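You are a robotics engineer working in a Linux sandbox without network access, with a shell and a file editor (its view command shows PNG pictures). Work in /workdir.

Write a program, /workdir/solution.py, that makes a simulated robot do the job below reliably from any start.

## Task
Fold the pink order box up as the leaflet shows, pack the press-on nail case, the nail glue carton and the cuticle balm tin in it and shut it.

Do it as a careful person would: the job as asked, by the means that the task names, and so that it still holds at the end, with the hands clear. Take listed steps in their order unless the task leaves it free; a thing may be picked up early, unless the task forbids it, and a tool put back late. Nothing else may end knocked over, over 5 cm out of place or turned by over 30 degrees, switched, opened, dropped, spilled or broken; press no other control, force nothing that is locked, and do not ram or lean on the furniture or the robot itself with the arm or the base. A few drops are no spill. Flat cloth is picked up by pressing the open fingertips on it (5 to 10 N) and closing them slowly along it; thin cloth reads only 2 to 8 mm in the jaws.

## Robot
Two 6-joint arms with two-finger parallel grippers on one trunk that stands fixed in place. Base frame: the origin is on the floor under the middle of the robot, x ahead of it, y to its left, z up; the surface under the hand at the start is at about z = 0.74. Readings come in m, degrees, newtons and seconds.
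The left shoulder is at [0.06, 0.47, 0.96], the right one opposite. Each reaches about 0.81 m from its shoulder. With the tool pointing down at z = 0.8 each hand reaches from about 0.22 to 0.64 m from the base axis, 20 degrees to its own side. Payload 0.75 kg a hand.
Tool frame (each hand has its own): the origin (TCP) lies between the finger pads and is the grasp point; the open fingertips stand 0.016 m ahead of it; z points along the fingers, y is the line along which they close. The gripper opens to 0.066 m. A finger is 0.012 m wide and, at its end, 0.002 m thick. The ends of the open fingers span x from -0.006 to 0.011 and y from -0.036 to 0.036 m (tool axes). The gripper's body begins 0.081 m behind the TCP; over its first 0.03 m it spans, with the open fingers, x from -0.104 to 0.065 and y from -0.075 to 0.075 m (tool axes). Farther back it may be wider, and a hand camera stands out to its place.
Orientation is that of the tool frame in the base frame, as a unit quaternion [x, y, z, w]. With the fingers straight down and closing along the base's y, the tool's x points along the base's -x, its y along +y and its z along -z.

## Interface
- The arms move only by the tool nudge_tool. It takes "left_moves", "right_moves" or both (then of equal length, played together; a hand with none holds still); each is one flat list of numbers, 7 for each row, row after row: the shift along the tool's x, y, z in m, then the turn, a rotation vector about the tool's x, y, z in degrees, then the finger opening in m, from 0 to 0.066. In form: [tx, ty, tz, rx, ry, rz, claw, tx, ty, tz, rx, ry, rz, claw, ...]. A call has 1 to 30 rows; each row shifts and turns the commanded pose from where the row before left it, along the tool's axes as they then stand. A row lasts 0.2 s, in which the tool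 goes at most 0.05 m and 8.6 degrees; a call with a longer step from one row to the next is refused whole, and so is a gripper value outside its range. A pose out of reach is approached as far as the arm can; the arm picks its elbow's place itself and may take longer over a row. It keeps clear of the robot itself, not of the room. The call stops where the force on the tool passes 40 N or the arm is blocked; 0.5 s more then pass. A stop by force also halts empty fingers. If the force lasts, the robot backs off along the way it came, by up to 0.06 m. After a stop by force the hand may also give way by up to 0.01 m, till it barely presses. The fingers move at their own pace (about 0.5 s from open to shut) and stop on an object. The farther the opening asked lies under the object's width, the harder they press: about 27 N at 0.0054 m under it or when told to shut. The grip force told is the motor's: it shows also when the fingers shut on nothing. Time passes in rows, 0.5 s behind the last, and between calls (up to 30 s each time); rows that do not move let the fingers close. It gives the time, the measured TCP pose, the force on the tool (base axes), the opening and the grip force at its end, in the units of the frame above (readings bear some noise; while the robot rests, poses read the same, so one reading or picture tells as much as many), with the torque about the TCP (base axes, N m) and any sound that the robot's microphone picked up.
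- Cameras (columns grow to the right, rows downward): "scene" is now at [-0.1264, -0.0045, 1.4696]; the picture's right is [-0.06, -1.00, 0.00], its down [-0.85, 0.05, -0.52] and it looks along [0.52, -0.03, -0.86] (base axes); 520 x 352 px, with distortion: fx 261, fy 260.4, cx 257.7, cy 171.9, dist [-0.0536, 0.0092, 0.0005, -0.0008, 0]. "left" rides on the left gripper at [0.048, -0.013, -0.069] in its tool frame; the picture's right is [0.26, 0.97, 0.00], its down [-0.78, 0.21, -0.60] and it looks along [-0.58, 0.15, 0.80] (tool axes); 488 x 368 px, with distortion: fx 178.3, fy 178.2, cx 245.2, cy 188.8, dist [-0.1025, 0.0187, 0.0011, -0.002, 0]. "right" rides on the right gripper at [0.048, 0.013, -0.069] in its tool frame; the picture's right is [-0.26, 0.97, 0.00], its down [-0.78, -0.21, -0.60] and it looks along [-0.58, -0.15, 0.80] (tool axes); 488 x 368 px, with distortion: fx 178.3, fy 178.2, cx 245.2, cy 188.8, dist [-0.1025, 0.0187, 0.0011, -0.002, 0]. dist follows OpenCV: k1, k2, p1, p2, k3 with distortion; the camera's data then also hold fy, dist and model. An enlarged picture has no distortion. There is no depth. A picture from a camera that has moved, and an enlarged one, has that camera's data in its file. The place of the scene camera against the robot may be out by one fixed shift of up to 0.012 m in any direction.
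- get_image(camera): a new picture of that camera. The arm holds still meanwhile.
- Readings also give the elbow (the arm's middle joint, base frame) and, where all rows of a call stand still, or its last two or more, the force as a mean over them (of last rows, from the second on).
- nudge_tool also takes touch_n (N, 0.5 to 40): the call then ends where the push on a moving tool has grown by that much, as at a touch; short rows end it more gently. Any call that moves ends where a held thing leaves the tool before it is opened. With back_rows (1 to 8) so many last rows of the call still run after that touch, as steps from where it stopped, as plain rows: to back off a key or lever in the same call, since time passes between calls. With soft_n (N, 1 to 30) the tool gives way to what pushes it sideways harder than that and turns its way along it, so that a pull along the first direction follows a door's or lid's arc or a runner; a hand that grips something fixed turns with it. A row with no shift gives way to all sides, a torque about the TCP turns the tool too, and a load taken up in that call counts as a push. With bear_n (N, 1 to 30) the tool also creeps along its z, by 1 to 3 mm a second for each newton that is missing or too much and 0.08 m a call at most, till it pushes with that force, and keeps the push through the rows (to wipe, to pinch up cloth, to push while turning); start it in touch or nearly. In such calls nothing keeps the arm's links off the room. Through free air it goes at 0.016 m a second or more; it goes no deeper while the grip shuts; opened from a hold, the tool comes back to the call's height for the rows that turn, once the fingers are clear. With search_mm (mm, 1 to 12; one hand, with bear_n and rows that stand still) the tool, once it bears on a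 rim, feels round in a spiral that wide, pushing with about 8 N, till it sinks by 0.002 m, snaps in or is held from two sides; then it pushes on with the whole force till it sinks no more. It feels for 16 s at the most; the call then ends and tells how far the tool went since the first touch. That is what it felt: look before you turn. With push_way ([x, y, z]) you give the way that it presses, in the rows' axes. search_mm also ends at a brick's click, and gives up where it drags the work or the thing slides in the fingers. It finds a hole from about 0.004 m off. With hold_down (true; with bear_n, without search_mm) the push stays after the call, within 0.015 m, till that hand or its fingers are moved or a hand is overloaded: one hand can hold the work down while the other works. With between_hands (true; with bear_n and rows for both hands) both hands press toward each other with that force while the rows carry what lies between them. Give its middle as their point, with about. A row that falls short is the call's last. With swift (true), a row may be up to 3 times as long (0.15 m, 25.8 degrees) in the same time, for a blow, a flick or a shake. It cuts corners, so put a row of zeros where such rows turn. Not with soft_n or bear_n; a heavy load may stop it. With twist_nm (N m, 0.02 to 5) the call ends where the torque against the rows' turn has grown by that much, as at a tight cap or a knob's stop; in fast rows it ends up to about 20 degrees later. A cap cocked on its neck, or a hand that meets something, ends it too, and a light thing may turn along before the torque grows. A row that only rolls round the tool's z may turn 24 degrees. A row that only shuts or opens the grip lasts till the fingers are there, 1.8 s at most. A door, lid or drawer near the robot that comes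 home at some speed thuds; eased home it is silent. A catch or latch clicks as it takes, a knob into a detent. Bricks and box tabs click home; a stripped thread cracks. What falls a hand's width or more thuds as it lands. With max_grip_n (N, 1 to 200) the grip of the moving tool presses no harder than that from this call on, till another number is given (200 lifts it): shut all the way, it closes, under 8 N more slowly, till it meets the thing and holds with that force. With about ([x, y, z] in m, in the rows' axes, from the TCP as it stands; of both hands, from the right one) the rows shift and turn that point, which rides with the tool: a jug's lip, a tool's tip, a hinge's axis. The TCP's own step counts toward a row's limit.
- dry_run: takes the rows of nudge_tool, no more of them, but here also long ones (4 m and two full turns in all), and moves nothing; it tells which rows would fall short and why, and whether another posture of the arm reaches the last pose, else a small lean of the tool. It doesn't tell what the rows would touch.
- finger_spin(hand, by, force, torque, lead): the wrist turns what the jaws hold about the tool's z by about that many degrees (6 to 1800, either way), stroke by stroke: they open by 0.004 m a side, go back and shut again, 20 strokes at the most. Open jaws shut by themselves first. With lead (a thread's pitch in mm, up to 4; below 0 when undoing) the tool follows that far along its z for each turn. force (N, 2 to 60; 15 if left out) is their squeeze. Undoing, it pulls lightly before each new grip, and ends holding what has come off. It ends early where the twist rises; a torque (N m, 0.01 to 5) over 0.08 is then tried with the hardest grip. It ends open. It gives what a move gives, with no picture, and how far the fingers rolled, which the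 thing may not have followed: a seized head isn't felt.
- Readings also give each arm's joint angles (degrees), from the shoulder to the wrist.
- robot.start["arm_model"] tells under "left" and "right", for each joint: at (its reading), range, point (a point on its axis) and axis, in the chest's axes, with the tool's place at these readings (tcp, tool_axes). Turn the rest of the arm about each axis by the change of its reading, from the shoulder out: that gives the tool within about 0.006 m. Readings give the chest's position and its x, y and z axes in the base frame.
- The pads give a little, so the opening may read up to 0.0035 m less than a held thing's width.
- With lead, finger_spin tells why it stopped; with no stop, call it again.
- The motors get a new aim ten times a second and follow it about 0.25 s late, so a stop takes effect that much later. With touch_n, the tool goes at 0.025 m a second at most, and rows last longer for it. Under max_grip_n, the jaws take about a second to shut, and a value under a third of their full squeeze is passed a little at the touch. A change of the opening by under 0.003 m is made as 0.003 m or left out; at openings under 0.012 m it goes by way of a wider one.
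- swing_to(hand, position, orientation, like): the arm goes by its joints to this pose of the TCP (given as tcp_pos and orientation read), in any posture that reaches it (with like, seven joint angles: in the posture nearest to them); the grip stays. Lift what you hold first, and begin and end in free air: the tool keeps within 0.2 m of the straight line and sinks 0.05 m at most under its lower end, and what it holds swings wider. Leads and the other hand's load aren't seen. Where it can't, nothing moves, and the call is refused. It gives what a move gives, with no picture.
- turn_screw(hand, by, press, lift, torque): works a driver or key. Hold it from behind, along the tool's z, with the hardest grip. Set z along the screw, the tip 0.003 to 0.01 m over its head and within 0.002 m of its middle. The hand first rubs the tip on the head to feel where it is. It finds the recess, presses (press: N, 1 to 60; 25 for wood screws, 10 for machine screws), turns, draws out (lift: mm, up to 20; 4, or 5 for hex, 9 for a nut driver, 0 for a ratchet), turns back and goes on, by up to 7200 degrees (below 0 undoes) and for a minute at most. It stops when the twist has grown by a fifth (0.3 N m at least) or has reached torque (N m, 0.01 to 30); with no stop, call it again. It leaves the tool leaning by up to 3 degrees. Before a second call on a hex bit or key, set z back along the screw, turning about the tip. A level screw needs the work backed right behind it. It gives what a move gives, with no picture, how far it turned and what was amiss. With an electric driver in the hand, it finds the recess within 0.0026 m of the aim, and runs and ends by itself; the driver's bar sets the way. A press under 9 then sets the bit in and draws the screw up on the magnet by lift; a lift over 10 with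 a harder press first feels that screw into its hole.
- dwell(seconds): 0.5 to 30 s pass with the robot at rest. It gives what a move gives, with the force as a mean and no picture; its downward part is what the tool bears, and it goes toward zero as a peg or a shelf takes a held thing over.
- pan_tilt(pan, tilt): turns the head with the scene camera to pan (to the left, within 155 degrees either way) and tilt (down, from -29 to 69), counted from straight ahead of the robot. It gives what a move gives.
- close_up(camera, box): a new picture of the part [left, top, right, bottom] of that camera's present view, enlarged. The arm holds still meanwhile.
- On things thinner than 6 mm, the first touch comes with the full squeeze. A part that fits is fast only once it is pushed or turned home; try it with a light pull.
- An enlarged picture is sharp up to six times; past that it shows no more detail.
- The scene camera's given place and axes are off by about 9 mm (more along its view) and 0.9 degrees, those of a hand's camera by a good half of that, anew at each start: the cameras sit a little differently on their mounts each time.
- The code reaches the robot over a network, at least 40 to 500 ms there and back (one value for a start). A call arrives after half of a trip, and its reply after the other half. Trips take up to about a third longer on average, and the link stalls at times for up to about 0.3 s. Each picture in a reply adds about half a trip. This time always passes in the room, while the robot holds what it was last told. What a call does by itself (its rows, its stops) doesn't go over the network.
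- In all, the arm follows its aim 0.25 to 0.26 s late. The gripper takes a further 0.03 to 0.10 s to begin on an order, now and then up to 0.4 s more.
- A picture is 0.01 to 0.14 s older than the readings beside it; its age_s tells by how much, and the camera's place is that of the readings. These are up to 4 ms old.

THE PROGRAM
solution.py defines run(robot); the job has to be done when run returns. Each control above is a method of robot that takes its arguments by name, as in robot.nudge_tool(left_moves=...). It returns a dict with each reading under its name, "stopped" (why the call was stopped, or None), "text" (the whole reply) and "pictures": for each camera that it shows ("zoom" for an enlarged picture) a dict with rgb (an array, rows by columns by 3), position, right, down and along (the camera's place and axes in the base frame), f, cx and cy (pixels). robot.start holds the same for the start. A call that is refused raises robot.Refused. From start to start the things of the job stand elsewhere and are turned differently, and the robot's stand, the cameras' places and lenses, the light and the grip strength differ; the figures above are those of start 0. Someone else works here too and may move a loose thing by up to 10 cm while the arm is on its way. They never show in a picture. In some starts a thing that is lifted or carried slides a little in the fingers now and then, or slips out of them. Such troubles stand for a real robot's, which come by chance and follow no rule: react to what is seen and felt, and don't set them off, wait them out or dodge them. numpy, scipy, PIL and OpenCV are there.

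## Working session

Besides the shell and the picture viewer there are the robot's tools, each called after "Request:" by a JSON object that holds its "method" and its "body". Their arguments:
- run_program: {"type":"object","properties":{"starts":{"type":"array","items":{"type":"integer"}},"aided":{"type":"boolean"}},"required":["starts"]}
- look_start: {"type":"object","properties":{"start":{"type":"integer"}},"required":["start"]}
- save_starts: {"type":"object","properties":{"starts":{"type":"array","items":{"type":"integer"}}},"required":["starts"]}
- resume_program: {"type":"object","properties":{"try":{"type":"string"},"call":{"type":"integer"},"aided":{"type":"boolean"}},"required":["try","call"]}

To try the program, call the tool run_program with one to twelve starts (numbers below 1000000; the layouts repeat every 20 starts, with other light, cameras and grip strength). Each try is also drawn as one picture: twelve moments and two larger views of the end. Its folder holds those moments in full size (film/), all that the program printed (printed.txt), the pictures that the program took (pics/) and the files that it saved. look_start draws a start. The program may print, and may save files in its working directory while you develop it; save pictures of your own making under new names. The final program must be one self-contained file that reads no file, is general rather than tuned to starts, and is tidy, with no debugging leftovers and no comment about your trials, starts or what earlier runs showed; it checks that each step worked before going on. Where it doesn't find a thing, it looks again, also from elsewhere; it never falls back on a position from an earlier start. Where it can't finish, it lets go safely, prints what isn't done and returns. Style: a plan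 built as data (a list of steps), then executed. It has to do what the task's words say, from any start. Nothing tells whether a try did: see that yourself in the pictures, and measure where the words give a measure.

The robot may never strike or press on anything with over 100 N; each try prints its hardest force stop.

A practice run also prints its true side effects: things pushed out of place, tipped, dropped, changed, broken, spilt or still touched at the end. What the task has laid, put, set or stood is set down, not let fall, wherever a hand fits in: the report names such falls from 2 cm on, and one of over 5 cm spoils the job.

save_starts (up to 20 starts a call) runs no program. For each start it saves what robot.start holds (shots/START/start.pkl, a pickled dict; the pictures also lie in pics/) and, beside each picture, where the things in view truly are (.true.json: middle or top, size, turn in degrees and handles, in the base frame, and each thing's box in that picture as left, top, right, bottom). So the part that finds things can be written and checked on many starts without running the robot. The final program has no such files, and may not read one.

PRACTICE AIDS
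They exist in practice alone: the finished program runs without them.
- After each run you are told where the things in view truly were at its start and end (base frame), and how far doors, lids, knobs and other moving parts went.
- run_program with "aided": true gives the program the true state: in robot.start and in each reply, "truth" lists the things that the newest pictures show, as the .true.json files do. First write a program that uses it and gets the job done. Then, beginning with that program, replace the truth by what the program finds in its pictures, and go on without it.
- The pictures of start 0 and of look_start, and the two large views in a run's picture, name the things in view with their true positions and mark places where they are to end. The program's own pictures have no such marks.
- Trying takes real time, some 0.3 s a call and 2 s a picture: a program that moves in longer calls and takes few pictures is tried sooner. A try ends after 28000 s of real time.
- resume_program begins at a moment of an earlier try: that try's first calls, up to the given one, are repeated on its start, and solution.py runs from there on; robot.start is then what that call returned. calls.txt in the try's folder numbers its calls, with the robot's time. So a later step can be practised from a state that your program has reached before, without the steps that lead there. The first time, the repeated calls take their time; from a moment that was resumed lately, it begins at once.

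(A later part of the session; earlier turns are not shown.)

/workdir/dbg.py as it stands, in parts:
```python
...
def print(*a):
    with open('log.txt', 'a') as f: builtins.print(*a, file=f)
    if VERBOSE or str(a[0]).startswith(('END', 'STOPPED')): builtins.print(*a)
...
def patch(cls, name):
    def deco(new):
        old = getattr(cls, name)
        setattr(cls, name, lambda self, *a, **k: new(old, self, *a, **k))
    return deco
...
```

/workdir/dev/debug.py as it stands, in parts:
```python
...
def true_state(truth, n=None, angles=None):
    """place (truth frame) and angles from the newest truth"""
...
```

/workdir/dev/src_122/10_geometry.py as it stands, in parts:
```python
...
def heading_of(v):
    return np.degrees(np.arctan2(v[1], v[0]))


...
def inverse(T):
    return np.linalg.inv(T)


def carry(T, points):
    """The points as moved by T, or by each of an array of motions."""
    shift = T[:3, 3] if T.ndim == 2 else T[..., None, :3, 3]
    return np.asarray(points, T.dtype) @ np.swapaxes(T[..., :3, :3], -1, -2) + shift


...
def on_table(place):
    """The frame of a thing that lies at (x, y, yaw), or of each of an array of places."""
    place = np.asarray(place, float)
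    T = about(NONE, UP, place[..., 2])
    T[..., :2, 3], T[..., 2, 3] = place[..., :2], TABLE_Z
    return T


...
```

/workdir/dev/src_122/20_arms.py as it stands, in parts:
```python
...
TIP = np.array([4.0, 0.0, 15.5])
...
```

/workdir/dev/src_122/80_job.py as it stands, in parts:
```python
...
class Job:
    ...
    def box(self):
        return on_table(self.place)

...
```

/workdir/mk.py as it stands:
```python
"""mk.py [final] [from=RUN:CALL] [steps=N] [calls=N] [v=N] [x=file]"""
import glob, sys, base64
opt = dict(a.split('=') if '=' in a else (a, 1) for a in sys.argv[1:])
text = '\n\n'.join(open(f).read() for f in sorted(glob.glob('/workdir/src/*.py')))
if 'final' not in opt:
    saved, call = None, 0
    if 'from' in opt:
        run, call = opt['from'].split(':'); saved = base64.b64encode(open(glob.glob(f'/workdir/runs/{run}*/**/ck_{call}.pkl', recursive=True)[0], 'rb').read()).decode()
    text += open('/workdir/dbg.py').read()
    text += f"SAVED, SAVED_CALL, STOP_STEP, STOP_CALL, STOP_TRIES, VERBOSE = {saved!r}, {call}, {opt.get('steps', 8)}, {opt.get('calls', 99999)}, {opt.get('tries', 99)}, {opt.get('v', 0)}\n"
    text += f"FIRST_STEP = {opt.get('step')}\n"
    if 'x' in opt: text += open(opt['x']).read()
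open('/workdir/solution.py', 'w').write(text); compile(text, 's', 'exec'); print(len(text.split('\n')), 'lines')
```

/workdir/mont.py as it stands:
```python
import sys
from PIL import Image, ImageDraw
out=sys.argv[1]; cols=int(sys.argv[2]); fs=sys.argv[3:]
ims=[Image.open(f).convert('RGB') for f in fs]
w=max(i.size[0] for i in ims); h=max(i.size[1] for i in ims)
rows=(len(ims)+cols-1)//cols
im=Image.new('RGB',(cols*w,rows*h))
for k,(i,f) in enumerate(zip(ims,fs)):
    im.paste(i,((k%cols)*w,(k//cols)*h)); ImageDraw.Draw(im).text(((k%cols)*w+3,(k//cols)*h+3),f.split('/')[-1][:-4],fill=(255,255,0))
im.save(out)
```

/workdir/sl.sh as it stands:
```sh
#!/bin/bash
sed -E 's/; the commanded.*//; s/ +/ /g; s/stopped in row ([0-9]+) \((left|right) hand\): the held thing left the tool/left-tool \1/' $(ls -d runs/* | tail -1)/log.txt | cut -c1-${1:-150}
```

Request:
{"method": "resume_program", "body": {"try": "122_start76", "call": 1154, "aided": true}}

```text
start 76: the program ran to its end; ended at 2969 s after 77 calls; force stops 0; side effects: order box on the floor; picture: runs/123_start76/film.png
truly, at the start (base frame, m): pink order box middle [0.344, -0.135, 0.741], turned -140.0 degrees; press-on nail case middle [0.496, -0.008, 0.756], turned -136.0 degrees; pink order box inside top [0.346, -0.137, 0.743], turned -140.0 degrees; nail glue carton middle [0.44, 0.049, 0.756], turned -136.0 degrees; cuticle balm tin middle [0.388, 0.103, 0.756], turned -136.0 degrees; pink order box back wall middle [0.403, -0.204, 0.741], turned to -0.0 degrees (shut 90.0, open 0.0); pink order box right back ear middle [0.323, -0.272, 0.741], turned to 0.0 degrees (shut 90.0, open 0.0); pink order box right side middle [0.264, -0.204, 0.741], turned to -0.0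 degrees (shut 90.0, open 0.0); pink order box lid middle [0.458, -0.269, 0.741], turned to -0.0 degrees (shut 90.0, open 0.0); pink order box left back ear middle [0.482, -0.135, 0.741], turned to 0.0 degrees (shut 90.0, open 0.0); pink order box left front ear middle [0.364, 0.003, 0.741], turned to -0.0 degrees (shut 90.0, open 0.0); pink order box right lid wing middle [0.388, -0.332, 0.741], turned to 0.0 degrees (shut 90.0, open 0.0); order board middle [0.44, 0.049, 0.744], turned -136.0 degrees; pink order box left side middle [0.424, -0.067, 0.741], turned to -0.0 degrees (shut 90.0, open 0.0); pink order box front wall middle [0.286, -0.067, 0.741], turned to -0.0 degrees (shut 90.0, open 0.0); pink order box left lid wing middle [0.532, -0.21, 0.741], turned to 0.0 degrees (shut 90.0, open 0.0)
truly, at the end (base frame, m): pink order box middle [0.242, 0.507, 0.001], turned -133.0 degrees; press-on nail case middle [0.251, 0.541, 0.011], turned 137.0 degrees; pink order box inside top [0.244, 0.505, 0.003], turned -133.0 degrees; nail glue carton middle [0.231, 0.469, 0.011], turned 32.0 degrees; cuticle balm tin middle [0.197, 0.511, 0.011], turned 26.0 degrees; order box leaflet middle [0.605, -0.45, 0.873], turned -135.0 degrees
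truly, parts that move: pink order box back wall turns from 90 (shut) to 0 (open) degrees: -0 at the start, -0.4 to 84.2 on the way, 39.8 at the end; pink order box right back ear turns from 90 (shut) to 0 (open) degrees: 0 at the start, -26.5 to 157.1 on the way, 85.7 at the end; pink order box right side turns from 90 (shut) to 0 (open) degrees: -0 at the start, -0 to 145.5 on the way, 89.8 at the end; pink order box lid turns from 90 (shut) to 0 (open) degrees: -0 at the start, -0.1 to 65 on the way, 29.9 at the end; pink order box left back ear turns from 90 (shut) to 0 (open) degrees: 0 at the start, -27.9 to 157.9 on the way, 85.8 at the end; pink order box left front ear turns from 90 (shut) to 0 (open) degrees: -0 at the start, -27.9 to 157.2 on the way, 89.6 at the end; pink order box right lid wing turns from 90 (shut) to 0 (open) degrees: 0 at the start, -0.2 to 151.4 on the way, 89.7 at the end; pink order box left side turns from 90 (shut) to 0 (open) degrees: -0 at the start, -0.1 to 146.1 on the way, 89.7 at the end
STOPPED the box was not found again step 7 call 1231
```

```bash
cd /workdir && cat runs/123_start76/log.txt | cut -c1-250 | head -80; ls runs/123_start76 runs/123_start76/pics | head -70
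```

```text
@1154 t0 flap: R(0, 35)0 m15 hold [ 30. -19.  20.] lean 32 cpu 1
  D [-1.3 -3.7 -1. ]
1168 want 44 35 54 is ? 32 55 p [0. 0.] miss [0.2 0.2 0.6] G 0.0 H 18 box [-0.5 -1.  -0.3]
1171 want 36 8 52 is ? 12 50 p [2.9 2.8] miss [ 0.  -0.3 -0.1] G 32.7 H 18 box [-0.2  4.7 -0.5]
1174 want 42 12 56 is ? 13 53 p [2.4 3.2] miss [-0.4 -0.3 -1.2] G 32.9 H 17 box [-0.1  2.1 -0.6]
1177 want 42 12 56 is ? 15 53 p [0. 0.] miss [ 0.5  0.6 -1.6] G 32.5 H 17 box [-0.3  2.7 -0.4]
1180 want 42 12 56 is 41 ? 53 p [0. 0.] miss [0.6 0.6 0.3] G 0.1 H 17 box [-0.4  4.4 -0.4]
  see 1187 [0.92] mv 3 back 40/41 lid 22/21 flap 54/53
@1187 t2868 lid: R(-16, 25)0 m6 hold [-34. -60.  49.] lean 45 cpu 15
1201 want 0 0 0 is 41 21 53 p [0. 0.] miss [-0.2 -0.6  0.2] G 0.0 H 21 box [0.2 0.4 0. ]
1203 want 44 25 54 is 44 26 53 p [-0.1  0. ] miss [-0.3  0.1  1.7] G 0.1 H 21 box [0.2 0.3 0. ]
1205 want 52 30 54 is ? 30 53 p [-0.3  0. ] miss [ 0.2 -0.  -0.2] G 0.2 H 21 box [ 0.1 -7.3 -0.4]
1207 want 59 34 54 is ? 34 53 p [-0.4 -0. ] miss [-0.1  0.4  0.3] G 0.8 H 19 box [ -0.5 -13.   -2.4]
1209 want 67 38 54 is ? 36 53 p [-0.5 -0.1] miss [ 0.2 -0.4 -0. ] G 0.2 H 20 box [ -1.  -18.9  -3.8]
1211 want 74 42 54 is ? 41 53 p [-0.6 -0.3] miss [-0.  -0.4 -0.8] G 0.4 H 20 box [  0.2 -22.3  -1.9]
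1213 want 81 47 54 is ? 48 53 p [-0.7 -0.5] miss [-0.5  0.5 -0.7] G 0.0 H 19 box [  0.3 -24.8  -2.4]
1215 want 85 54 54 is ? 54 53 p [-0.6 -0.8] miss [-1.5  0.7  0.3] G 0.1 H 20 box [  0.4 -27.5  -3. ]
1217 want 87 60 54 is ? 60 47 p [-0.5 -0.8] miss [-1.2 -1.6 -1.2] G 0.3 H 18 box [  0.2 -23.1  -0.1]
1219 want 87 64 66 is ? 65 44 p [0.6 0. ] miss [  6.9   1.  -15.1] G 0.0 H 20 box [  0.3 -23.9  -2.3]
Trouble with the lid: it jams.
  SEE failed 1231 [np.float64(0.0), np.float64(0.0), np.float64(0.0), np.float64(0.0)]
STOPPED the box was not found again step 7 call 1231
runs/123_start76:
calls.txt
ck_1154.pkl
ck_1187.pkl
film
film.png
log.txt
obs.pkl
pics
printed.txt
solution.py

runs/123_start76/pics:
1226_zoom.json
1226_zoom.png
1229_zoom.json
1229_zoom.png
1238_zoom.json
1238_zoom.png
1241_right.json
1241_right.png
1244_right.json
1244_right.png
1247_right.json
1247_right.png
1250_right.json
1250_right.png
1253_right.json
1253_right.png
1260_zoom.json
1260_zoom.png
1261_scene.json
1261_scene.png
1262_zoom.json
1262_zoom.png
1263_zoom.json
1263_zoom.png
1264_zoom.json
1264_zoom.png
1266_zoom.json
1266_zoom.png
1271_zoom.json
1271_zoom.png
1274_right.json
1274_right.png
1276_right.json
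1276_right.png
1278_right.json
1278_right.png
1280_right.json
1280_right.png
1282_right.json
1282_right.png
1284_right.json
1284_right.png
1286_right.json
1286_right.png
1288_right.json
1288_right.png
1290_right.json
1290_right.png
1292_right.json
1292_right.png
1301_zoom.json
1301_zoom.png
1302_zoom.json
1302_zoom.png
1303_scene.json
1303_scene.png
1304_zoom.json
```

View /workdir/runs/123_start76/film.png

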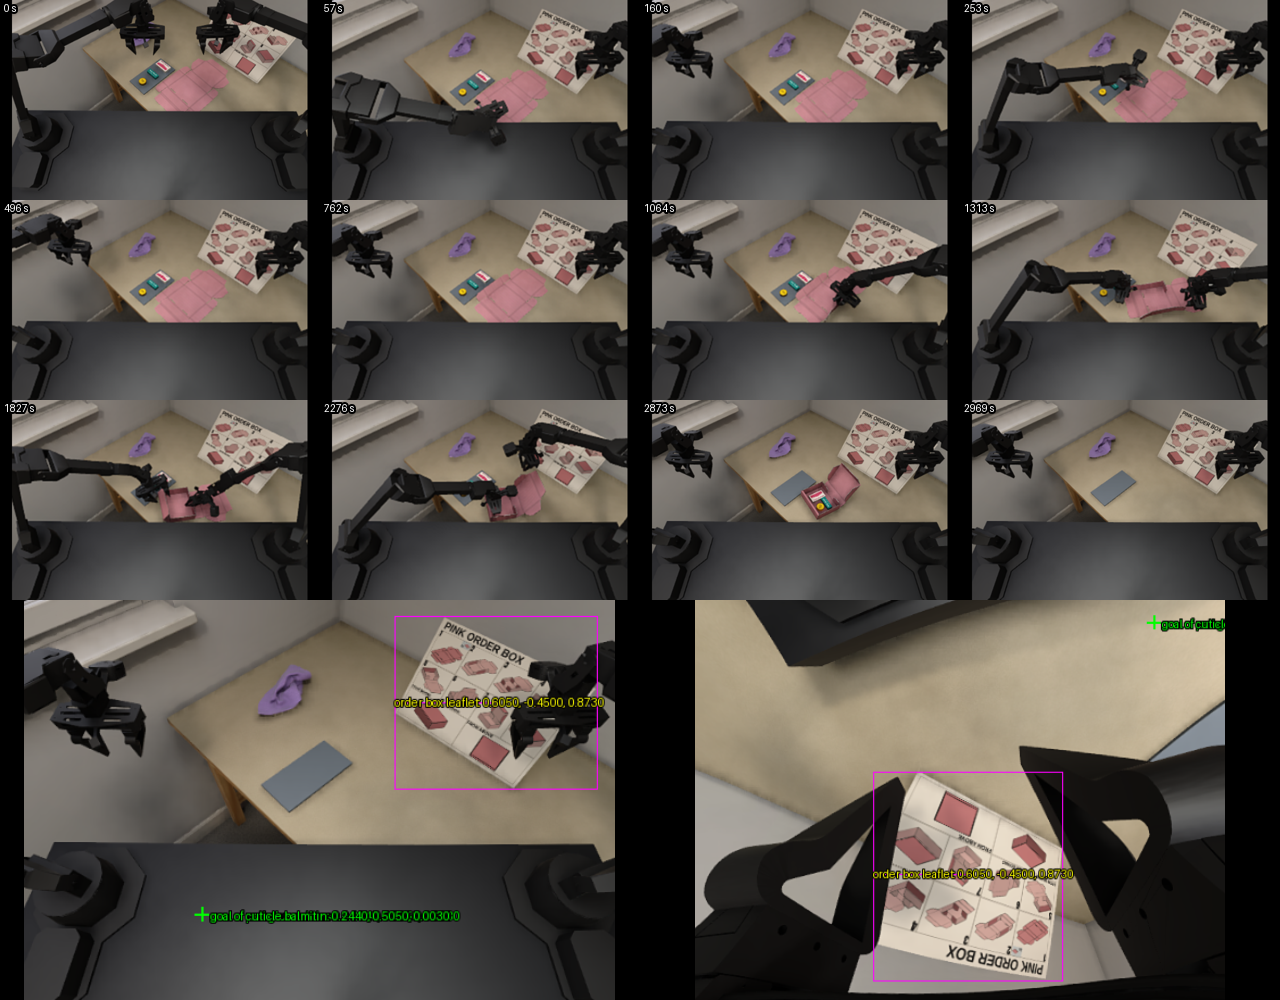

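```bash
cd /workdir && P=runs/123_start76/pics && python3 mont.py v/m.png 3 $P/1266_zoom.png $P/1271_zoom.png $P/1274_right.png $P/1278_right.png $P/1282_right.png $P/1286_right.png $P/1290_right.png $P/1292_right.png $P/1301_zoom.png && tail -22 runs/123_start76/calls.txt | cut -c1-260; ls runs/123_start76/film
```

```text
1210 2923.2 s nudge_tool
1211 2923.6 s get_image
1212 2925.3 s nudge_tool
1213 2925.6 s get_image
1214 2927.3 s nudge_tool
1215 2927.6 s get_image
1216 2929.3 s nudge_tool
1217 2929.7 s get_image
1218 2931.4 s nudge_tool
1219 2931.8 s get_image
1220 2933.9 s nudge_tool
1221 2935.9 s nudge_tool
1222 2941.2 s nudge_tool
1223 2942.3 s swing_to
1224 2944.9 s nudge_tool
1225 2947.0 s nudge_tool
1226 2953.9 s nudge_tool
1227 2954.9 s swing_to
1228 2955.3 s close_up
1229 2958.7 s close_up
1230 2961.8 s get_image
1231 2968.3 s close_up
00_0s.png
01_57s.png
02_160s.png
03_253s.png
04_496s.png
05_762s.png
06_1064s.png
07_1313s.png
08_1827s.png
09_2276s.png
10_2873s.png
11_2969s.png
```

View /workdir/v/m.png

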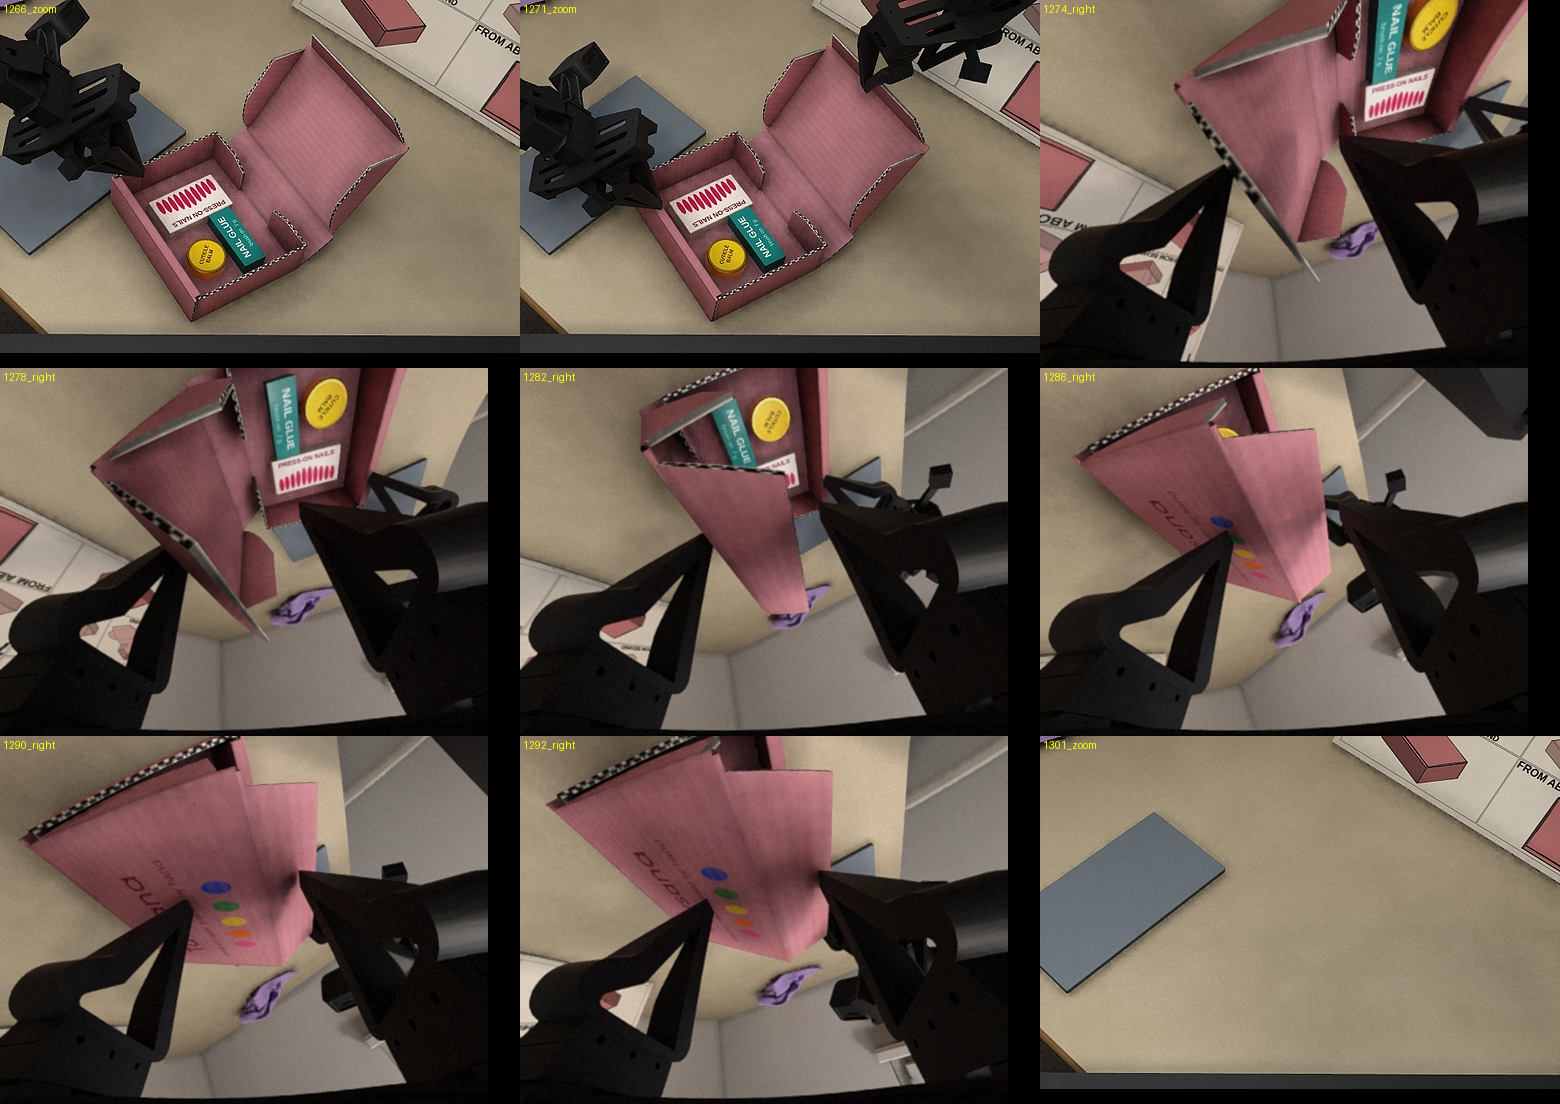

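```bash
cd /workdir && cat src/20_arms.py && cat dbg.py | head -120
```

```text
# ---------------------------------------------------------------- arms

UPPER_ARM, ELBOW_SET, FOREARM, WRIST_TO_TCP = np.hypot(60.0, 300.0), np.degrees(np.arctan2(60, 300)), 300.0, 199.7
TIP = np.array([4.0, 0.0, 15.5])
JOINT_LAG = np.array([0.12, 0.55, 0.42, 0.2, 0.17, 0.13])
JOINT_SAG = np.array([0.0, 0.9, 0.45, 0.0, 0.0, 0.0])
JOINT_SPRING = np.array([65.0, 265.0, 227.0, 60.0, 60.0, 30.0])  # N m a radian
CAMERA_MOUNT = {"left": pose([47.8, -12.7, -69.3], rot_vec([-31.16, -23.98, 72.44])),
                "right": pose([47.8, 12.7, -69.3], rot_vec([-25.67, -33.40, 100.81]))}


class Arm:
    """One arm: its kinematics, the errors of its joint readings and the pose it was last told."""

    def __init__(self, name):
        self.name = name
        self.shoulder = np.array([60.0, -470.0 * SIDES[name], 960.0])
        self.offset, self.mount = np.zeros(6), CAMERA_MOUNT[name]
        self.sag, self.lead, self.push = JOINT_SAG, np.zeros(6), NONE
        self.q = self.goal = self.told = None
        self.opening, self.gap, self.squeeze, self.load = OPEN, OPEN, 0.0, 0.0

    def fk(self, q):
        upper = rot_z(q[0]) @ rot_y(q[1] + ELBOW_SET)
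        fore = rot_z(q[0]) @ rot_y(q[1] + q[2])
        R = fore @ rot_z(q[3]) @ rot_y(q[4]) @ rot_z(q[5])
        return pose(self.shoulder + upper[:, 2] * UPPER_ARM + fore[:, 2] * FOREARM + R[:, 2] * WRIST_TO_TCP, R)

    def ik(self, T):
        """Joint angles for one pose or for an array of poses."""
        x, y, z = np.moveaxis(T[..., :3, 3] - T[..., :3, 2] * WRIST_TO_TCP - self.shoulder, -1, 0)
        bend = np.arccos(np.clip((x * x + y * y + z * z - UPPER_ARM ** 2 - FOREARM ** 2) / (2 * UPPER_ARM * FOREARM), -1, 1))
        up = np.arctan2(np.hypot(x, y), z) - np.arctan2(FOREARM * np.sin(bend), UPPER_ARM + FOREARM * np.cos(bend))
        turn, slope = np.arctan2(y, x)[..., None], (up + bend)[..., None]
        out = np.cos(turn) * T[..., 0, :3] + np.sin(turn) * T[..., 1, :3]
        v = np.cos(turn) * T[..., 1, :3] - np.sin(turn) * T[..., 0, :3]
        u, w = np.cos(slope) * out - np.sin(slope) * T[..., 2, :3], np.sin(slope) * out + np.cos(slope) * T[..., 2, :3]
        wrist = [np.arctan2(v[..., 2], u[..., 2]), np.arccos(np.clip(w[..., 2], -1, 1)), np.arctan2(w[..., 1], -w[..., 0])]
        return np.degrees(np.stack([turn[..., 0], up, bend, *wrist], -1)) + [0, -ELBOW_SET, ELBOW_SET, 0, 0, 0]

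    def joints_for(self, T):
        """The readings at which the tool truly is at T."""
        return self.ik(T) - self.offset

    @staticmethod
    def slack(q, spin=True):
        """Degrees left to the nearest joint limit or awkward posture."""
        q = np.moveaxis(q, -1, 0)
        return np.min([68 - q[1], q[1] + 60, (q[2] - 24) / 2, 160 - q[2], 120 - abs(q[3]), q[4] - 12, 122 - q[4],
                       172 - spin * abs(q[5])], 0)

    def forearm(self, T):
        """Points along the forearm for each of an array of tool poses."""
        q, wrist = self.ik(T), T[..., :3, 3] - T[..., :3, 2] * WRIST_TO_TCP
        slope = q[..., 1] + q[..., 2]
        along = np.stack([cos(q[..., 0]) * sin(slope), sin(q[..., 0]) * sin(slope), cos(slope)], -1)
        return wrist[..., None, :] - np.linspace(0, FOREARM, 7)[:, None] * along[..., None, :]

    def levers(self, q):
        """Metres that the fingertips go for a radian of each joint."""
        tips = [carry(self.fk(q + e), TIP) for e in np.vstack([np.zeros(6), 0.01 * np.eye(6)])]
        return (np.array(tips[1:]) - tips[0]) / 1000 / np.radians(0.01)

    def give(self, way):
        """Millimetres that the fingertips yield that way for each newton."""
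        return 1000 * np.sum((self.levers(self.goal) @ way) ** 2 / JOINT_SPRING)

    def command(self, q, opening, push):
        """The pose to tell the arm next, so that it comes to q and presses with that force."""
        wind_up = np.degrees(self.levers(q) @ push / JOINT_SPRING) if np.any(push) else 0
        self.lead = np.clip(self.lead + 8 * (q - self.goal), -JOINT_LAG, JOINT_LAG)
        self.goal, self.opening, self.push = q, opening, push
        self.told = self.fk(q - self.sag + self.lead + wind_up)
        return self.told

    def forget_command(self):
        """Take the measured pose as the commanded one, as the robot does at the start and after a stop."""
        self.told, self.goal, self.lead, self.sag, self.push = self.fk(self.q), self.q, np.zeros(6), JOINT_SAG, NONE

    @property
    def tool(self):
        """Where the tool truly is."""
        return self.fk(self.q + self.offset)

    @property
    def target(self):
        """Where the tool was last meant to be."""
        return self.fk(self.goal + self.offset)


class Rig:
    """Both arms, moved in joint space with their friction and sag made up for."""

    def __init__(self, robot):
        self.robot, self.clicks = robot, 0
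        self.arms = {name: Arm(name) for name in SIDES}
        self.read(robot.start)
        for arm in self.arms.values():
            arm.forget_command()

    def read(self, reply):
        self.clicks += " ".join(re.findall(r"heard:.*", reply["text"])).count("click")
        for name, arm in self.arms.items():
            R = Rotation.from_quat(reply[name + "_orientation"]).as_matrix()
            arm.q = arm.ik(pose(np.array(reply[name + "_tcp_pos"]) * 1000, R))
            arm.gap, arm.squeeze = reply[name + "_opening"] * 1000, reply[name + "_grasp_force"]
            arm.load = np.linalg.norm(reply[name + "_force"])
        return reply

    def anchor(self, arm, T=None):
        """Tell the arm as an absolute pose what it was last told, or else T."""
        if T is not None:
            arm.told, arm.goal, arm.lead, arm.sag, arm.push = T, arm.ik(T), np.zeros(6), JOINT_SAG, NONE
        try:
            self.read(self.robot.swing_to(hand=arm.name, position=list(arm.told[:3, 3] / 1000),
                                          orientation=list(Rotation.from_matrix(arm.told[:3, :3]).as_quat())))
        except self.robot.Refused:
            arm.told = arm.fk(arm.q)

    def send(self, tracks, **options):
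        """One call with a row for each (joints, opening, push); tells how many rows were run.

        Card that leaves the fingers stops the robot, but is no reason to give up."""
        states, moves = {arm: [dict(vars(arm))] for arm in tracks}, {arm.name + "_moves": [] for arm in tracks}
        for arm, track in tracks.items():
            for row in track:
                shift = inverse(arm.told) @ arm.command(*row)
                moves[arm.name + "_moves"] += [float(value) for value in (*shift[:3, 3] / 1000, *turn_of(shift[:3, :3]), row[1] / 1000)]
                states[arm].append(dict(vars(arm)))
        try:
            reply = self.robot.nudge_tool(**moves, **options)
        except self.robot.Refused as refusal:
            reply = {"stopped": f"refused: {refusal}"}
        why = reply["stopped"] or ("out of reach" if "short" in reply["text"] else "")
        count = int(re.search(r"row (\d+)", why).group(1)) if "left the tool" in why else len(track) * (not why)
        for arm in tracks:
            vars(arm).update(states[arm][count])
        if "text" in reply:
            self.read(reply)
        for arm in self.arms.values() if why else ():
            self.anchor(arm) if count else arm.forget_command()
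        if not count:
            raise Trouble(f"a move was stopped: {why}")
        return count

    def play(self, tracks, rest=0, **options):
        """Run {arm: [(joints, opening, push), ...]}, and then so many rows at rest."""
        first, count = 0, max(len(track) for track in tracks.values()) + rest
        tracks = {arm: list(track) + [track[-1]] * (count - len(track)) for arm, track in tracks.items()}
        while first < count:
            first += self.send({arm: track[first:first + 30] for arm, track in tracks.items()}, **options)

    @staticmethod
    def track(arm, waypoints, speed, by_joints=False):
        """Rows that lead through the waypoints (true pose, opening, push) at about that speed (mm a second)."""
        track, A, qa, opening, push = [], arm.target, arm.goal, arm.opening, arm.push
        for B, new_opening, new_push in waypoints:
            qb = arm.joints_for(B)
            if arm.slack(qb) < min(-3, arm.slack(qa)):
                raise Trouble(f"the {arm.name} hand cannot reach {B[:3, 3].round()}")
            needs = [np.linalg.norm(B[:3, 3] - A[:3, 3]) / (0.2 * speed), np.linalg.norm(turn_of(A[:3, :3].T @ B[:3, :3])) / 6,
                     np.linalg.norm(new_push - push) / 3, by_joints * np.linalg.norm((qb - qa) / [3.5, 3.5, 4, 5, 5, 6])]
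            for t in steps(0, max(needs) + 1e-6, 1)[1:] / (max(needs) + 1e-6):
                q = qa + (qb - qa) * t if by_joints else arm.joints_for(blend(A, B, t))
                track.append((q, opening + (new_opening - opening) * t, push + (new_push - push) * t))
            A, qa, opening, push = B, qb, new_opening, new_push
        return track

    def grip(self, arm, opening, **options):
        self.play({arm: [(arm.goal, opening, arm.push)]}, rest=4, **options)
        return arm.gap

    def dwell(self, seconds):
        self.read(self.robot.dwell(seconds=seconds))

    def settle(self, arm, tolerance=1.0):
        """In free air: trim the command until the tool is where it was meant to be."""
        for _ in range(4):
            if np.linalg.norm(arm.tool[:3, 3] - arm.target[:3, 3]) < tolerance:
                break
            miss = np.clip(arm.goal - arm.q, -2, 2)
            lead = np.clip(arm.lead + 12 * miss, -JOINT_LAG, JOINT_LAG)
            arm.sag = np.clip(arm.sag - 0.8 * miss * (lead * arm.lead > 0), JOINT_SAG - 1.2, JOINT_SAG + 1.2)
            arm.lead = lead
            self.play({arm: [(arm.goal, arm.opening, arm.push)]}, rest=1)


# ---- development aids (never part of the final program)
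import pickle, base64, zlib, time
np.set_printoptions(precision=1, suppress=True, linewidth=170)
import builtins
def print(*a):
    with open('log.txt', 'a') as f: builtins.print(*a, file=f)
    if VERBOSE or str(a[0]).startswith(('END', 'STOPPED')): builtins.print(*a)
TRUE_PTS = {'front': ('front wall', (0, -66.6), (0, -90.1)), 'top': ('wall top', (0, -113.6), (0, -117.1)), 'inner': ('inner wall', (0, -120.4), (0, -143.6)),
            'back': ('back wall', (0, 66.6), (0, 90.2)), 'lid': ('lid', (0, 113.7), (0, 175.2)), 'flap': ('lid flap', (0, 236.5), (0, 255.7))}
for _h, _s in (('left', -1), ('right', 1)):
    TRUE_PTS.update({_h + ' side': (_h + ' side', (_s * 81.5, 0), (_s * 105.1, 0)), _h + ' front ear': (_h + ' front ear', (_s * 105.8, -63.2), (_s * 105, -92.5)),
                     _h + ' back ear': (_h + ' back ear', (_s * 105.8, 63.2), (_s * 105, 89.8)), _h + ' wing': (_h + ' lid wing', (_s * 77, 175.3), None)})
KNOWN = []
def short(name): return ''.join(w[0] for w in name.split()) if ' ' in name else name
def true_state(truth, angles):
    angles = dict(angles); P, W = [], []; KNOWN[:] = [k for k, v in TRUE_PTS.items() if 'pink order box ' + v[0] in truth]
    for k, (nm, piv, cen) in TRUE_PTS.items():
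        t = truth.get('pink order box ' + nm)
        if t: angles[k] = t['now']
    poses = panel_poses(angles)
    for k, (nm, piv, cen) in TRUE_PTS.items():
        t = truth.get('pink order box ' + nm)
        if t:
            P.append(carry(poses[k], [*piv, 1.5])); W.append(t['pivot'])
            if cen: P.append(carry(poses[k], [*cen, 1.5])); W.append(t['centre'])
    if len(P) < 4: return None, angles
    P, W = np.array(P)[:, :2], np.array(W)[:, :2] * 1000
    p, w = P - P.mean(0), W - W.mean(0)
    yaw = np.degrees(np.arctan2(np.sum(p[:, 0] * w[:, 1] - p[:, 1] * w[:, 0]), np.sum(p * w)))
    return np.r_[W.mean(0) - rot_z(yaw)[:2, :2] @ P.mean(0), yaw], angles
class Spy:
    def __init__(self, robot, n=0):
        self._r, self.n, self.start, self.Refused, self.truth, self.t, self.pics = robot, n, robot.start, robot.Refused, {}, 0, 0
    def __getattr__(self, name):
        f = getattr(self._r, name)
        def call(**kw):
            r = f(**kw); self.n += 1; self.t = r.get('time_s', self.t)
            if 'time_s' in r: self.reply = r
            if r.get('pictures'):
                self.pics += 1
                if 'scene' in kw.get('camera', ''): self.truth = {}
                self.truth.update({t['name']: t for t in r.get('truth', [])})
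            extra = [l for l in r['text'].split('\n') if not l.startswith(('left_', 'right_', 'chest', 'head', 'time_s', 'taken', 'stops so far', 'hardest press')) and 'joints allow' not in l]
            if extra and name not in ('close_up', 'get_image'): print('   #', self.n, extra)
            return r
        return call
def patch(cls, name):
    def deco(new):
        old = getattr(cls, name)
        setattr(cls, name, lambda self, *a, **k: new(old, self, *a, **k))
    return deco
def checkpoint(job):
    s = {k: v for k, v in vars(job).items() if k not in ('robot', 'rig', 'ground', 'overview', 'found', 'busy', 'said', 'D')}
    s['arms'] = {n: vars(a) for n, a in job.rig.arms.items()}; s['clicks'] = job.rig.clicks; s['step'] = STEP[0]
    s['ground'] = {k: v.astype(np.float16) if v.dtype.kind == 'f' else v for k, v in vars(job.ground).items()}
    s['overview'] = {k: v for k, v in vars(job.overview).items() if k not in ('rgb', 'free')}
    s['found'] = {k: tuple(v) for k, v in job.found.items()}; s['D'] = getattr(job, 'D', None)
    open(f'ck_{job.robot.n}.pkl', 'wb').write(zlib.compress(pickle.dumps(s)))
def restore(robot):
    s = pickle.loads(zlib.decompress(base64.b64decode(SAVED))); job = Job(Spy(robot, SAVED_CALL))
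    for n, v in s.pop('arms').items(): vars(job.rig.arms[n]).update(v)
    job.rig.clicks = s.pop('clicks'); STEP[0] = s.pop('step')
    vars(job.ground).update({k: v.astype(float) if v.dtype.kind == 'f' else v for k, v in s.pop('ground').items()})
    job.overview = object.__new__(Picture); vars(job.overview).update(s.pop('overview'))
    if 'failures' in s: s['attempts'] = s.pop('failures')
    job.found = {k: Found(*v) for k, v in s.pop('found').items()}; vars(job).update(s)
    return job
STEP, FITS, OBS = [0], [], []
@patch(BoxFit, 'run')
def _(old, self, *a, **k):
    FITS.append(self); return old(self, *a, **k)
@patch(Job, 'observe')
def _(old, job, chains=(), *a, **k):
    del FITS[:]; before = (job.place.copy(), dict(job.angles))
    try: moved = old(job, chains, *a, **k)
    except Trouble: print('  SEE failed', job.robot.n, [round(f.support, 2) for f in FITS]); raise
    place, true = true_state(job.robot.truth, job.angles); names = [n for c in chains for n in c]; line = ''
    if place is not None:
        if getattr(job, 'D', None) is None: job.D = job.box @ inverse(on_table(place)); print('  D', job.place - place)
        E = inverse(job.D @ on_table(place)) @ job.box; e = np.r_[E[:2, 3], heading_of(E[:, 0])]
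        W = job.D @ on_table(place)
        OBS.append(dict(n=job.robot.n, before=before, chains=chains, keys=[int(p.rgb.sum()) for p in FITS[0].pictures], cams=[p.camera for p in FITS[0].pictures], place=np.r_[W[:2, 3], heading_of(W[:, 0])], true={k: true[k] for k in KNOWN}))
        pickle.dump(OBS, open('obs.pkl', 'wb'))
        if np.abs(e).max() > 2.5 or VERBOSE: line = f' err {e}'
        names += [n for n in CREASES if n not in names and abs(true[n] - job.angles[n]) > (5 if n != 'top' else 12)]
    sup = [round(float(f.support), 2) for f in FITS]
    if chains or len(names) > 1 or moved > 6 or min(sup) < 0.65 or VERBOSE:
        print(f'  see {job.robot.n} {sup} mv {moved:.0f}{line}', ' '.join(f'{short(n)} {job.angles[n]:.0f}' + (f'/{true[n]:.0f}' if n in KNOWN else '') for n in names))
    return moved
@patch(Job, 'advance')
def _(old, job, tasks, *a):
    checkpoint(job)
    if job.robot.n > STOP_CALL or sum(v for k, v in job.attempts.items() if k == tasks[0].name) >= STOP_TRIES: raise Trouble('debug stop')
    job.t0 = time.process_time(); job.ck = job.robot.n
    return old(job, tasks, *a)
@patch(Job, 'perform')
def _(old, job, task, c):
    hold = '' if c.hold is None else f' hold {c.hold.frame[:3, 3].round()} lean {np.degrees(np.arccos(-c.hold.frame[2, 2])):.0f}'
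    print(f'@{job.ck} t{job.robot.t:.0f} {task.name}: {c.worker.name[0].upper()}{c.style}{c.flip} m{c.margin:.0f}{hold} cpu {time.process_time() - job.t0:.0f}')
    return old(job, task, c)
@patch(Job, 'transfer')
def _(old, job, t):
    print(f'@{job.ck} t{job.robot.t:.0f} move {t.arm.name[0].upper()} {job.place.round()} > {t.route[5].round()} > {t.route[-1].round()} cpu {time.process_time() - job.t0:.0f}')
    return old(job, t)
@patch(Job, 'locate')
def _(old, job, article, *a, **k):
    f = old(job, article, *a, **k)
    if f.place is None: print('  not found', article.name); return f
    t = next((v for k, v in job.robot.truth.items() if article.name in k), None); line = ''
    if t and getattr(job, 'D', None) is not None:
        p = carry(job.D, np.array(t['centre']) * 1000); line = f' err {f.place[:2] - p[:2]} yaw {wrap(2 * (f.place[2] - t["yaw"])) / 2:.0f} z {p[2] - TABLE_Z:.0f}'
    if VERBOSE or f.score < 0.5 or (line and np.abs(f.place[:2] - p[:2]).max() > 3): print(f'  {short(article.name)} {f.place.round()} in box {carry(inverse(job.box), np.r_[f.place[:2], 0])[:2]} fl {f.floor} sc {f.score:.2f}{line}')
    return f
@patch(Hand, 'take')
def _(old, hand, *a):
    old(hand, *a)
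    if VERBOSE: print('   take', round(hand.arm.gap, 1))
@patch(Hand, 'go')
```

```bash
cd /workdir && cat > x12.py <<'EOF'
JOB = []
@patch(Job, 'perform')
def _(old, job, task, c):
    JOB[:] = [job, c]; return old(job, task, c)
W = [0]
@patch(Job, 'withdraw')
def _(old, job):
    W[0] = 1; print('withdraw'); old(job); W[0] = 0
@patch(Rig, 'send')
def _(old, rig, tracks, **k):
    if W[0]: tracks = {a: t[:6] for a, t in tracks.items()}
    n = old(rig, tracks, **k)
    if JOB and JOB[1].holder and JOB[1].holder in tracks:
        job, c = JOB; r = job.robot; h = c.holder; f = job.box[:3, :3].T @ r.reply[h.name + '_force']; r.truth = {}
        if W[0]: r.get_image(camera='scene')
        else: r.get_image(camera=h.name)
        place, a = true_state(r.truth, job.angles)
        E = inverse(job.box) @ job.D @ on_table(place) if place is not None else np.eye(4)
        z = r.truth.get('pink order box', {}).get('centre', [0, 0, 0])[2] * 1000
        print(r.n, 'tip', carry(inverse(job.box) @ h.tool, TIP), 'aim', carry(inverse(job.box) @ h.target, TIP), 'F', f, 'gap %.0f' % h.gap, 'box', np.r_[E[:2, 3], heading_of(E[:, 0])], '%.0f' % z)
    return n
EOF
python3 mk.py from=123_start76:1187 calls=1190 x=x12.py
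```

```text
2487 lines
```

Request:
{"method": "resume_program", "body": {"try": "123_start76", "call": 1187, "aided": true}}

```text
start 76: the program ran to its end; ended at 2969 s after 65 calls; force stops 0; side effects: order box on the floor; picture: runs/124_start76/film.png
truly, at the start (base frame, m): pink order box middle [0.344, -0.135, 0.741], turned -140.0 degrees; press-on nail case middle [0.496, -0.008, 0.756], turned -136.0 degrees; pink order box inside top [0.346, -0.137, 0.743], turned -140.0 degrees; nail glue carton middle [0.44, 0.049, 0.756], turned -136.0 degrees; cuticle balm tin middle [0.388, 0.103, 0.756], turned -136.0 degrees; pink order box back wall middle [0.403, -0.204, 0.741], turned to -0.0 degrees (shut 90.0, open 0.0); pink order box right back ear middle [0.323, -0.272, 0.741], turned to 0.0 degrees (shut 90.0, open 0.0); pink order box right side middle [0.264, -0.204, 0.741], turned to -0.0 degrees (shut 90.0, open 0.0); pink order box lid middle [0.458, -0.269, 0.741], turned to -0.0 degrees (shut 90.0, open 0.0); pink order box left back ear middle [0.482, -0.135, 0.741], turned to 0.0 degrees (shut 90.0, open 0.0); pink order box left front ear middle [0.364, 0.003, 0.741], turned to -0.0 degrees (shut 90.0, open 0.0); pink order box right lid wing middle [0.388, -0.332, 0.741], turned to 0.0 degrees (shut 90.0, open 0.0); order board middle [0.44, 0.049, 0.744], turned -136.0 degrees; pink order box left side middle [0.424, -0.067, 0.741], turned to -0.0 degrees (shut 90.0, open 0.0); pink order box front wall middle [0.286, -0.067, 0.741], turned to -0.0 degrees (shut 90.0, open 0.0); pink order box left lid wing middle [0.532, -0.21, 0.741], turned to 0.0 degrees (shut 90.0, open 0.0)
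truly, at the end (base frame, m): pink order box middle [0.258, 0.493, 0.001], turned -138.0 degrees; press-on nail case middle [0.272, 0.522, 0.011], turned 153.0 degrees; nail glue carton middle [0.23, 0.463, 0.011], turned 10.0 degrees; cuticle balm tin middle [0.209, 0.498, 0.011], turned -9.0 degrees; order box leaflet middle [0.605, -0.45, 0.873], turned -135.0 degrees
truly, parts that move: pink order box back wall turns from 90 (shut) to 0 (open) degrees: -0 at the start, -0 to 87.2 on the way, 39.7 at the end; pink order box right back ear turns from 90 (shut) to 0 (open) degrees: 0 at the start, 0 to 89.2 on the way, 85.7 at the end; pink order box right side turns from 90 (shut) to 0 (open) degrees: -0 at the start, -0 to 89.8 on the way, 89.8 at the end; pink order box lid turns from 90 (shut) to 0 (open) degrees: -0 at the start, -0 to 64.6 on the way, 29.4 at the end; pink order box left back ear turns from 90 (shut) to 0 (open) degrees: 0 at the start, 0 to 89.3 on the way, 85.8 at the end; pink order box left front ear turns from 90 (shut) to 0 (open) degrees: -0 at the start, -0 to -0 on the way, -0 at the end; pink order box right lid wing turns from 90 (shut) to 0 (open) degrees: 0 at the start, 0 to 89.8 on the way, 89.7 at the end; pink order box left side turns from 90 (shut) to 0 (open) degrees: -0 at the start, -0 to 89.8 on the way, 89.7 at the end
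STOPPED the box was not found again step 7 call 1252
```

```bash
cd /workdir && ./sl.sh | cut -c1-200; ls runs/124_start76/pics | grep png | tr '\n' ' '
```

```text
@1187 t0 lid: R(-16, 25)0 m6 hold [-34. -60. 49.] lean 45 cpu 10
1193 tip [-33.2 -60.6 109.3] aim [-34.3 -60.4 109.1] F [ 0.8 -6.7 1.7] gap 0 box [ 0.2 0.2 -0.1] 741
1196 tip [-31.9 -61.1 58.2] aim [-34.3 -60.4 57.1] F [-0.5 0.6 3. ] gap 0 box [ 0.1 0.1 -0. ] 741
1198 tip [-33.2 -60. 56.9] aim [-34.3 -60.4 57.1] F [ 0.1 -3.5 1.7] gap 0 box [ 0.1 0.1 -0. ] 741
1200 tip [-34.4 -60.4 56.5] aim [-34.3 -60.4 57.1] F [ 0.4 -4.6 -1.5] gap 0 box [ 0.1 0.1 -0. ] 741
1202 tip [-35.1 -59. 50.1] aim [-34.3 -60.4 49.1] F [-0.8 -4.5 20.5] gap 0 box [0. 0.4 0. ] 741
1206 tip [-35.2 -59.2 50.1] aim [-34.4 -60.8 49.1] F [ 0.2 -3.4 20.1] gap 0 box [-0. 0.1 -0. ] 741
1208 tip [-35.3 -59.2 50.1] aim [-34.4 -60.8 49.1] F [ 1.1 -3.4 20. ] gap 0 box [-0. 0.1 0. ] 741
1210 tip [-35.2 -59.1 50.1] aim [-34.4 -60.8 49.1] F [-0.2 -3.5 19.8] gap 0 box [-0.2 -7.2 -0.5] 741
1212 tip [-35.2 -59.1 50.1] aim [-34.4 -60.8 49.1] F [ 0.4 -3.3 19.8] gap 0 box [ -0.5 -12.4 -0.9] 741
1214 tip [-35.2 -59.1 50.1] aim [-34.4 -60.8 49.1] F [ 0.5 -3.1 20.7] gap 0 box [ -0.5 -17.3 -1.2] 741
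1216 tip [-35.2 -59.1 50.1] aim [-34.4 -60.8 49.1] F [ 0.1 -2.6 20.1] gap 0 box [ -0.7 -21.7 -1.7] 741
1218 tip [-35.3 -59. 50.1] aim [-34.4 -60.8 49.1] F [ 0.3 -3.5 19.6] gap 0 box [ -0.7 -25. -2.1] 741
1220 tip [-35.3 -59. 50.1] aim [-34.4 -60.8 49.1] F [ 0.4 -2.3 20.3] gap 0 box [ -0.7 -27.5 -2.5] 741
1222 tip [-35.4 -59. 50.1] aim [-34.4 -60.8 49.1] F [ 0.8 -4.3 19.1] gap 0 box [-0. 0.3 -0.1] 741
1224 tip [-35.5 -59. 49.4] aim [-34.4 -60.8 49.1] F [ 1. -6.1 17.4] gap 0 box [ -0.5 -24.1 -2.3] 741
Trouble with the lid: it jams.
withdraw
1233 tip [-35.4 -57.4 49.5] aim [-35.3 -58.7 49.5] F [ 1.5 -4.6 2.8] gap 0 box [-0.2 2.8 -0. ] 741
1235 tip [-35.4 -57.2 49.4] aim [-35.3 -58.7 49.5] F [ 1.1 -3.1 4.3] gap 0 box [-0.2 3. 0. ] 741
1237 tip [-43.7 -77. 103.2] aim [-44. -74.2 112.1] F [-1.7 8.9 -6.3] gap 0 box [ -8.6 -34. -0.6] 772
1239 tip [ -86.2 -132.7 153.4] aim [ -85.3 -131.1 160.3] F [-2.7 8.1 -4.5] gap 57 box [ -61.2 -112.2 -2.3] 802
1241 tip [-126.4 -207.5 191. ] aim [-125.3 -205.7 194.5] F [-4.3 7. -2.9] gap 66 box [-107.8 -198.5 -0.7] 837
1243 tip [-161. -296.6 216.7] aim [-160.9 -294.2 219.3] F [-3. 4.8 -2.9] gap 66 box [-149.5 -301.8 4. ] 864
1245 tip [-188.2 -392.6 241.2] aim [-187.3 -393. 240.2] F [-4. 5.5 -0.4] gap 66 box [-183.4 -406. 13.5] 893
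1247 tip [-197.1 -462.3 255.3] aim [-196.6 -462.1 254.5] F [-4.4 2.8 -0.3] gap 66 box [-194.4 -484.9 23.9] 913
 SEE failed 1252 [np.float64(0.0), np.float64(0.0), np.float64(0.0), np.float64(0.0)]
STOPPED the box was not found again step 7 call 1252
1261_zoom.png 1262_scene.png 1263_zoom.png 1264_zoom.png 1265_zoom.png 1267_left.png 1268_zoom.png 1270_left.png 1272_left.png 1274_left.png 1276_left.png 1278_zoom.png 1280_left.png 1282_left.png 1284_left.png 1286_left.png 1288_left.png 1290_left.png 1292_left.png 1294_left.png 1296_left.png 1298_left.png 1307_scene.png 1309_scene.png 1311_scene.png 1313_scene.png 1315_scene.png 1317_scene.png 1319_scene.png 1321_scene.png 1323_zoom.png 1324_zoom.png 1325_scene.png 1326_zoom.png 
```

```bash
cd /workdir && P=runs/124_start76/pics && python3 mont.py v/m.png 3 $P/1274_left.png $P/1276_left.png $P/1294_left.png $P/1296_left.png $P/1298_left.png $P/1309_scene.png $P/1311_scene.png $P/1313_scene.png $P/1317_scene.png
```

```text
(no output)
```

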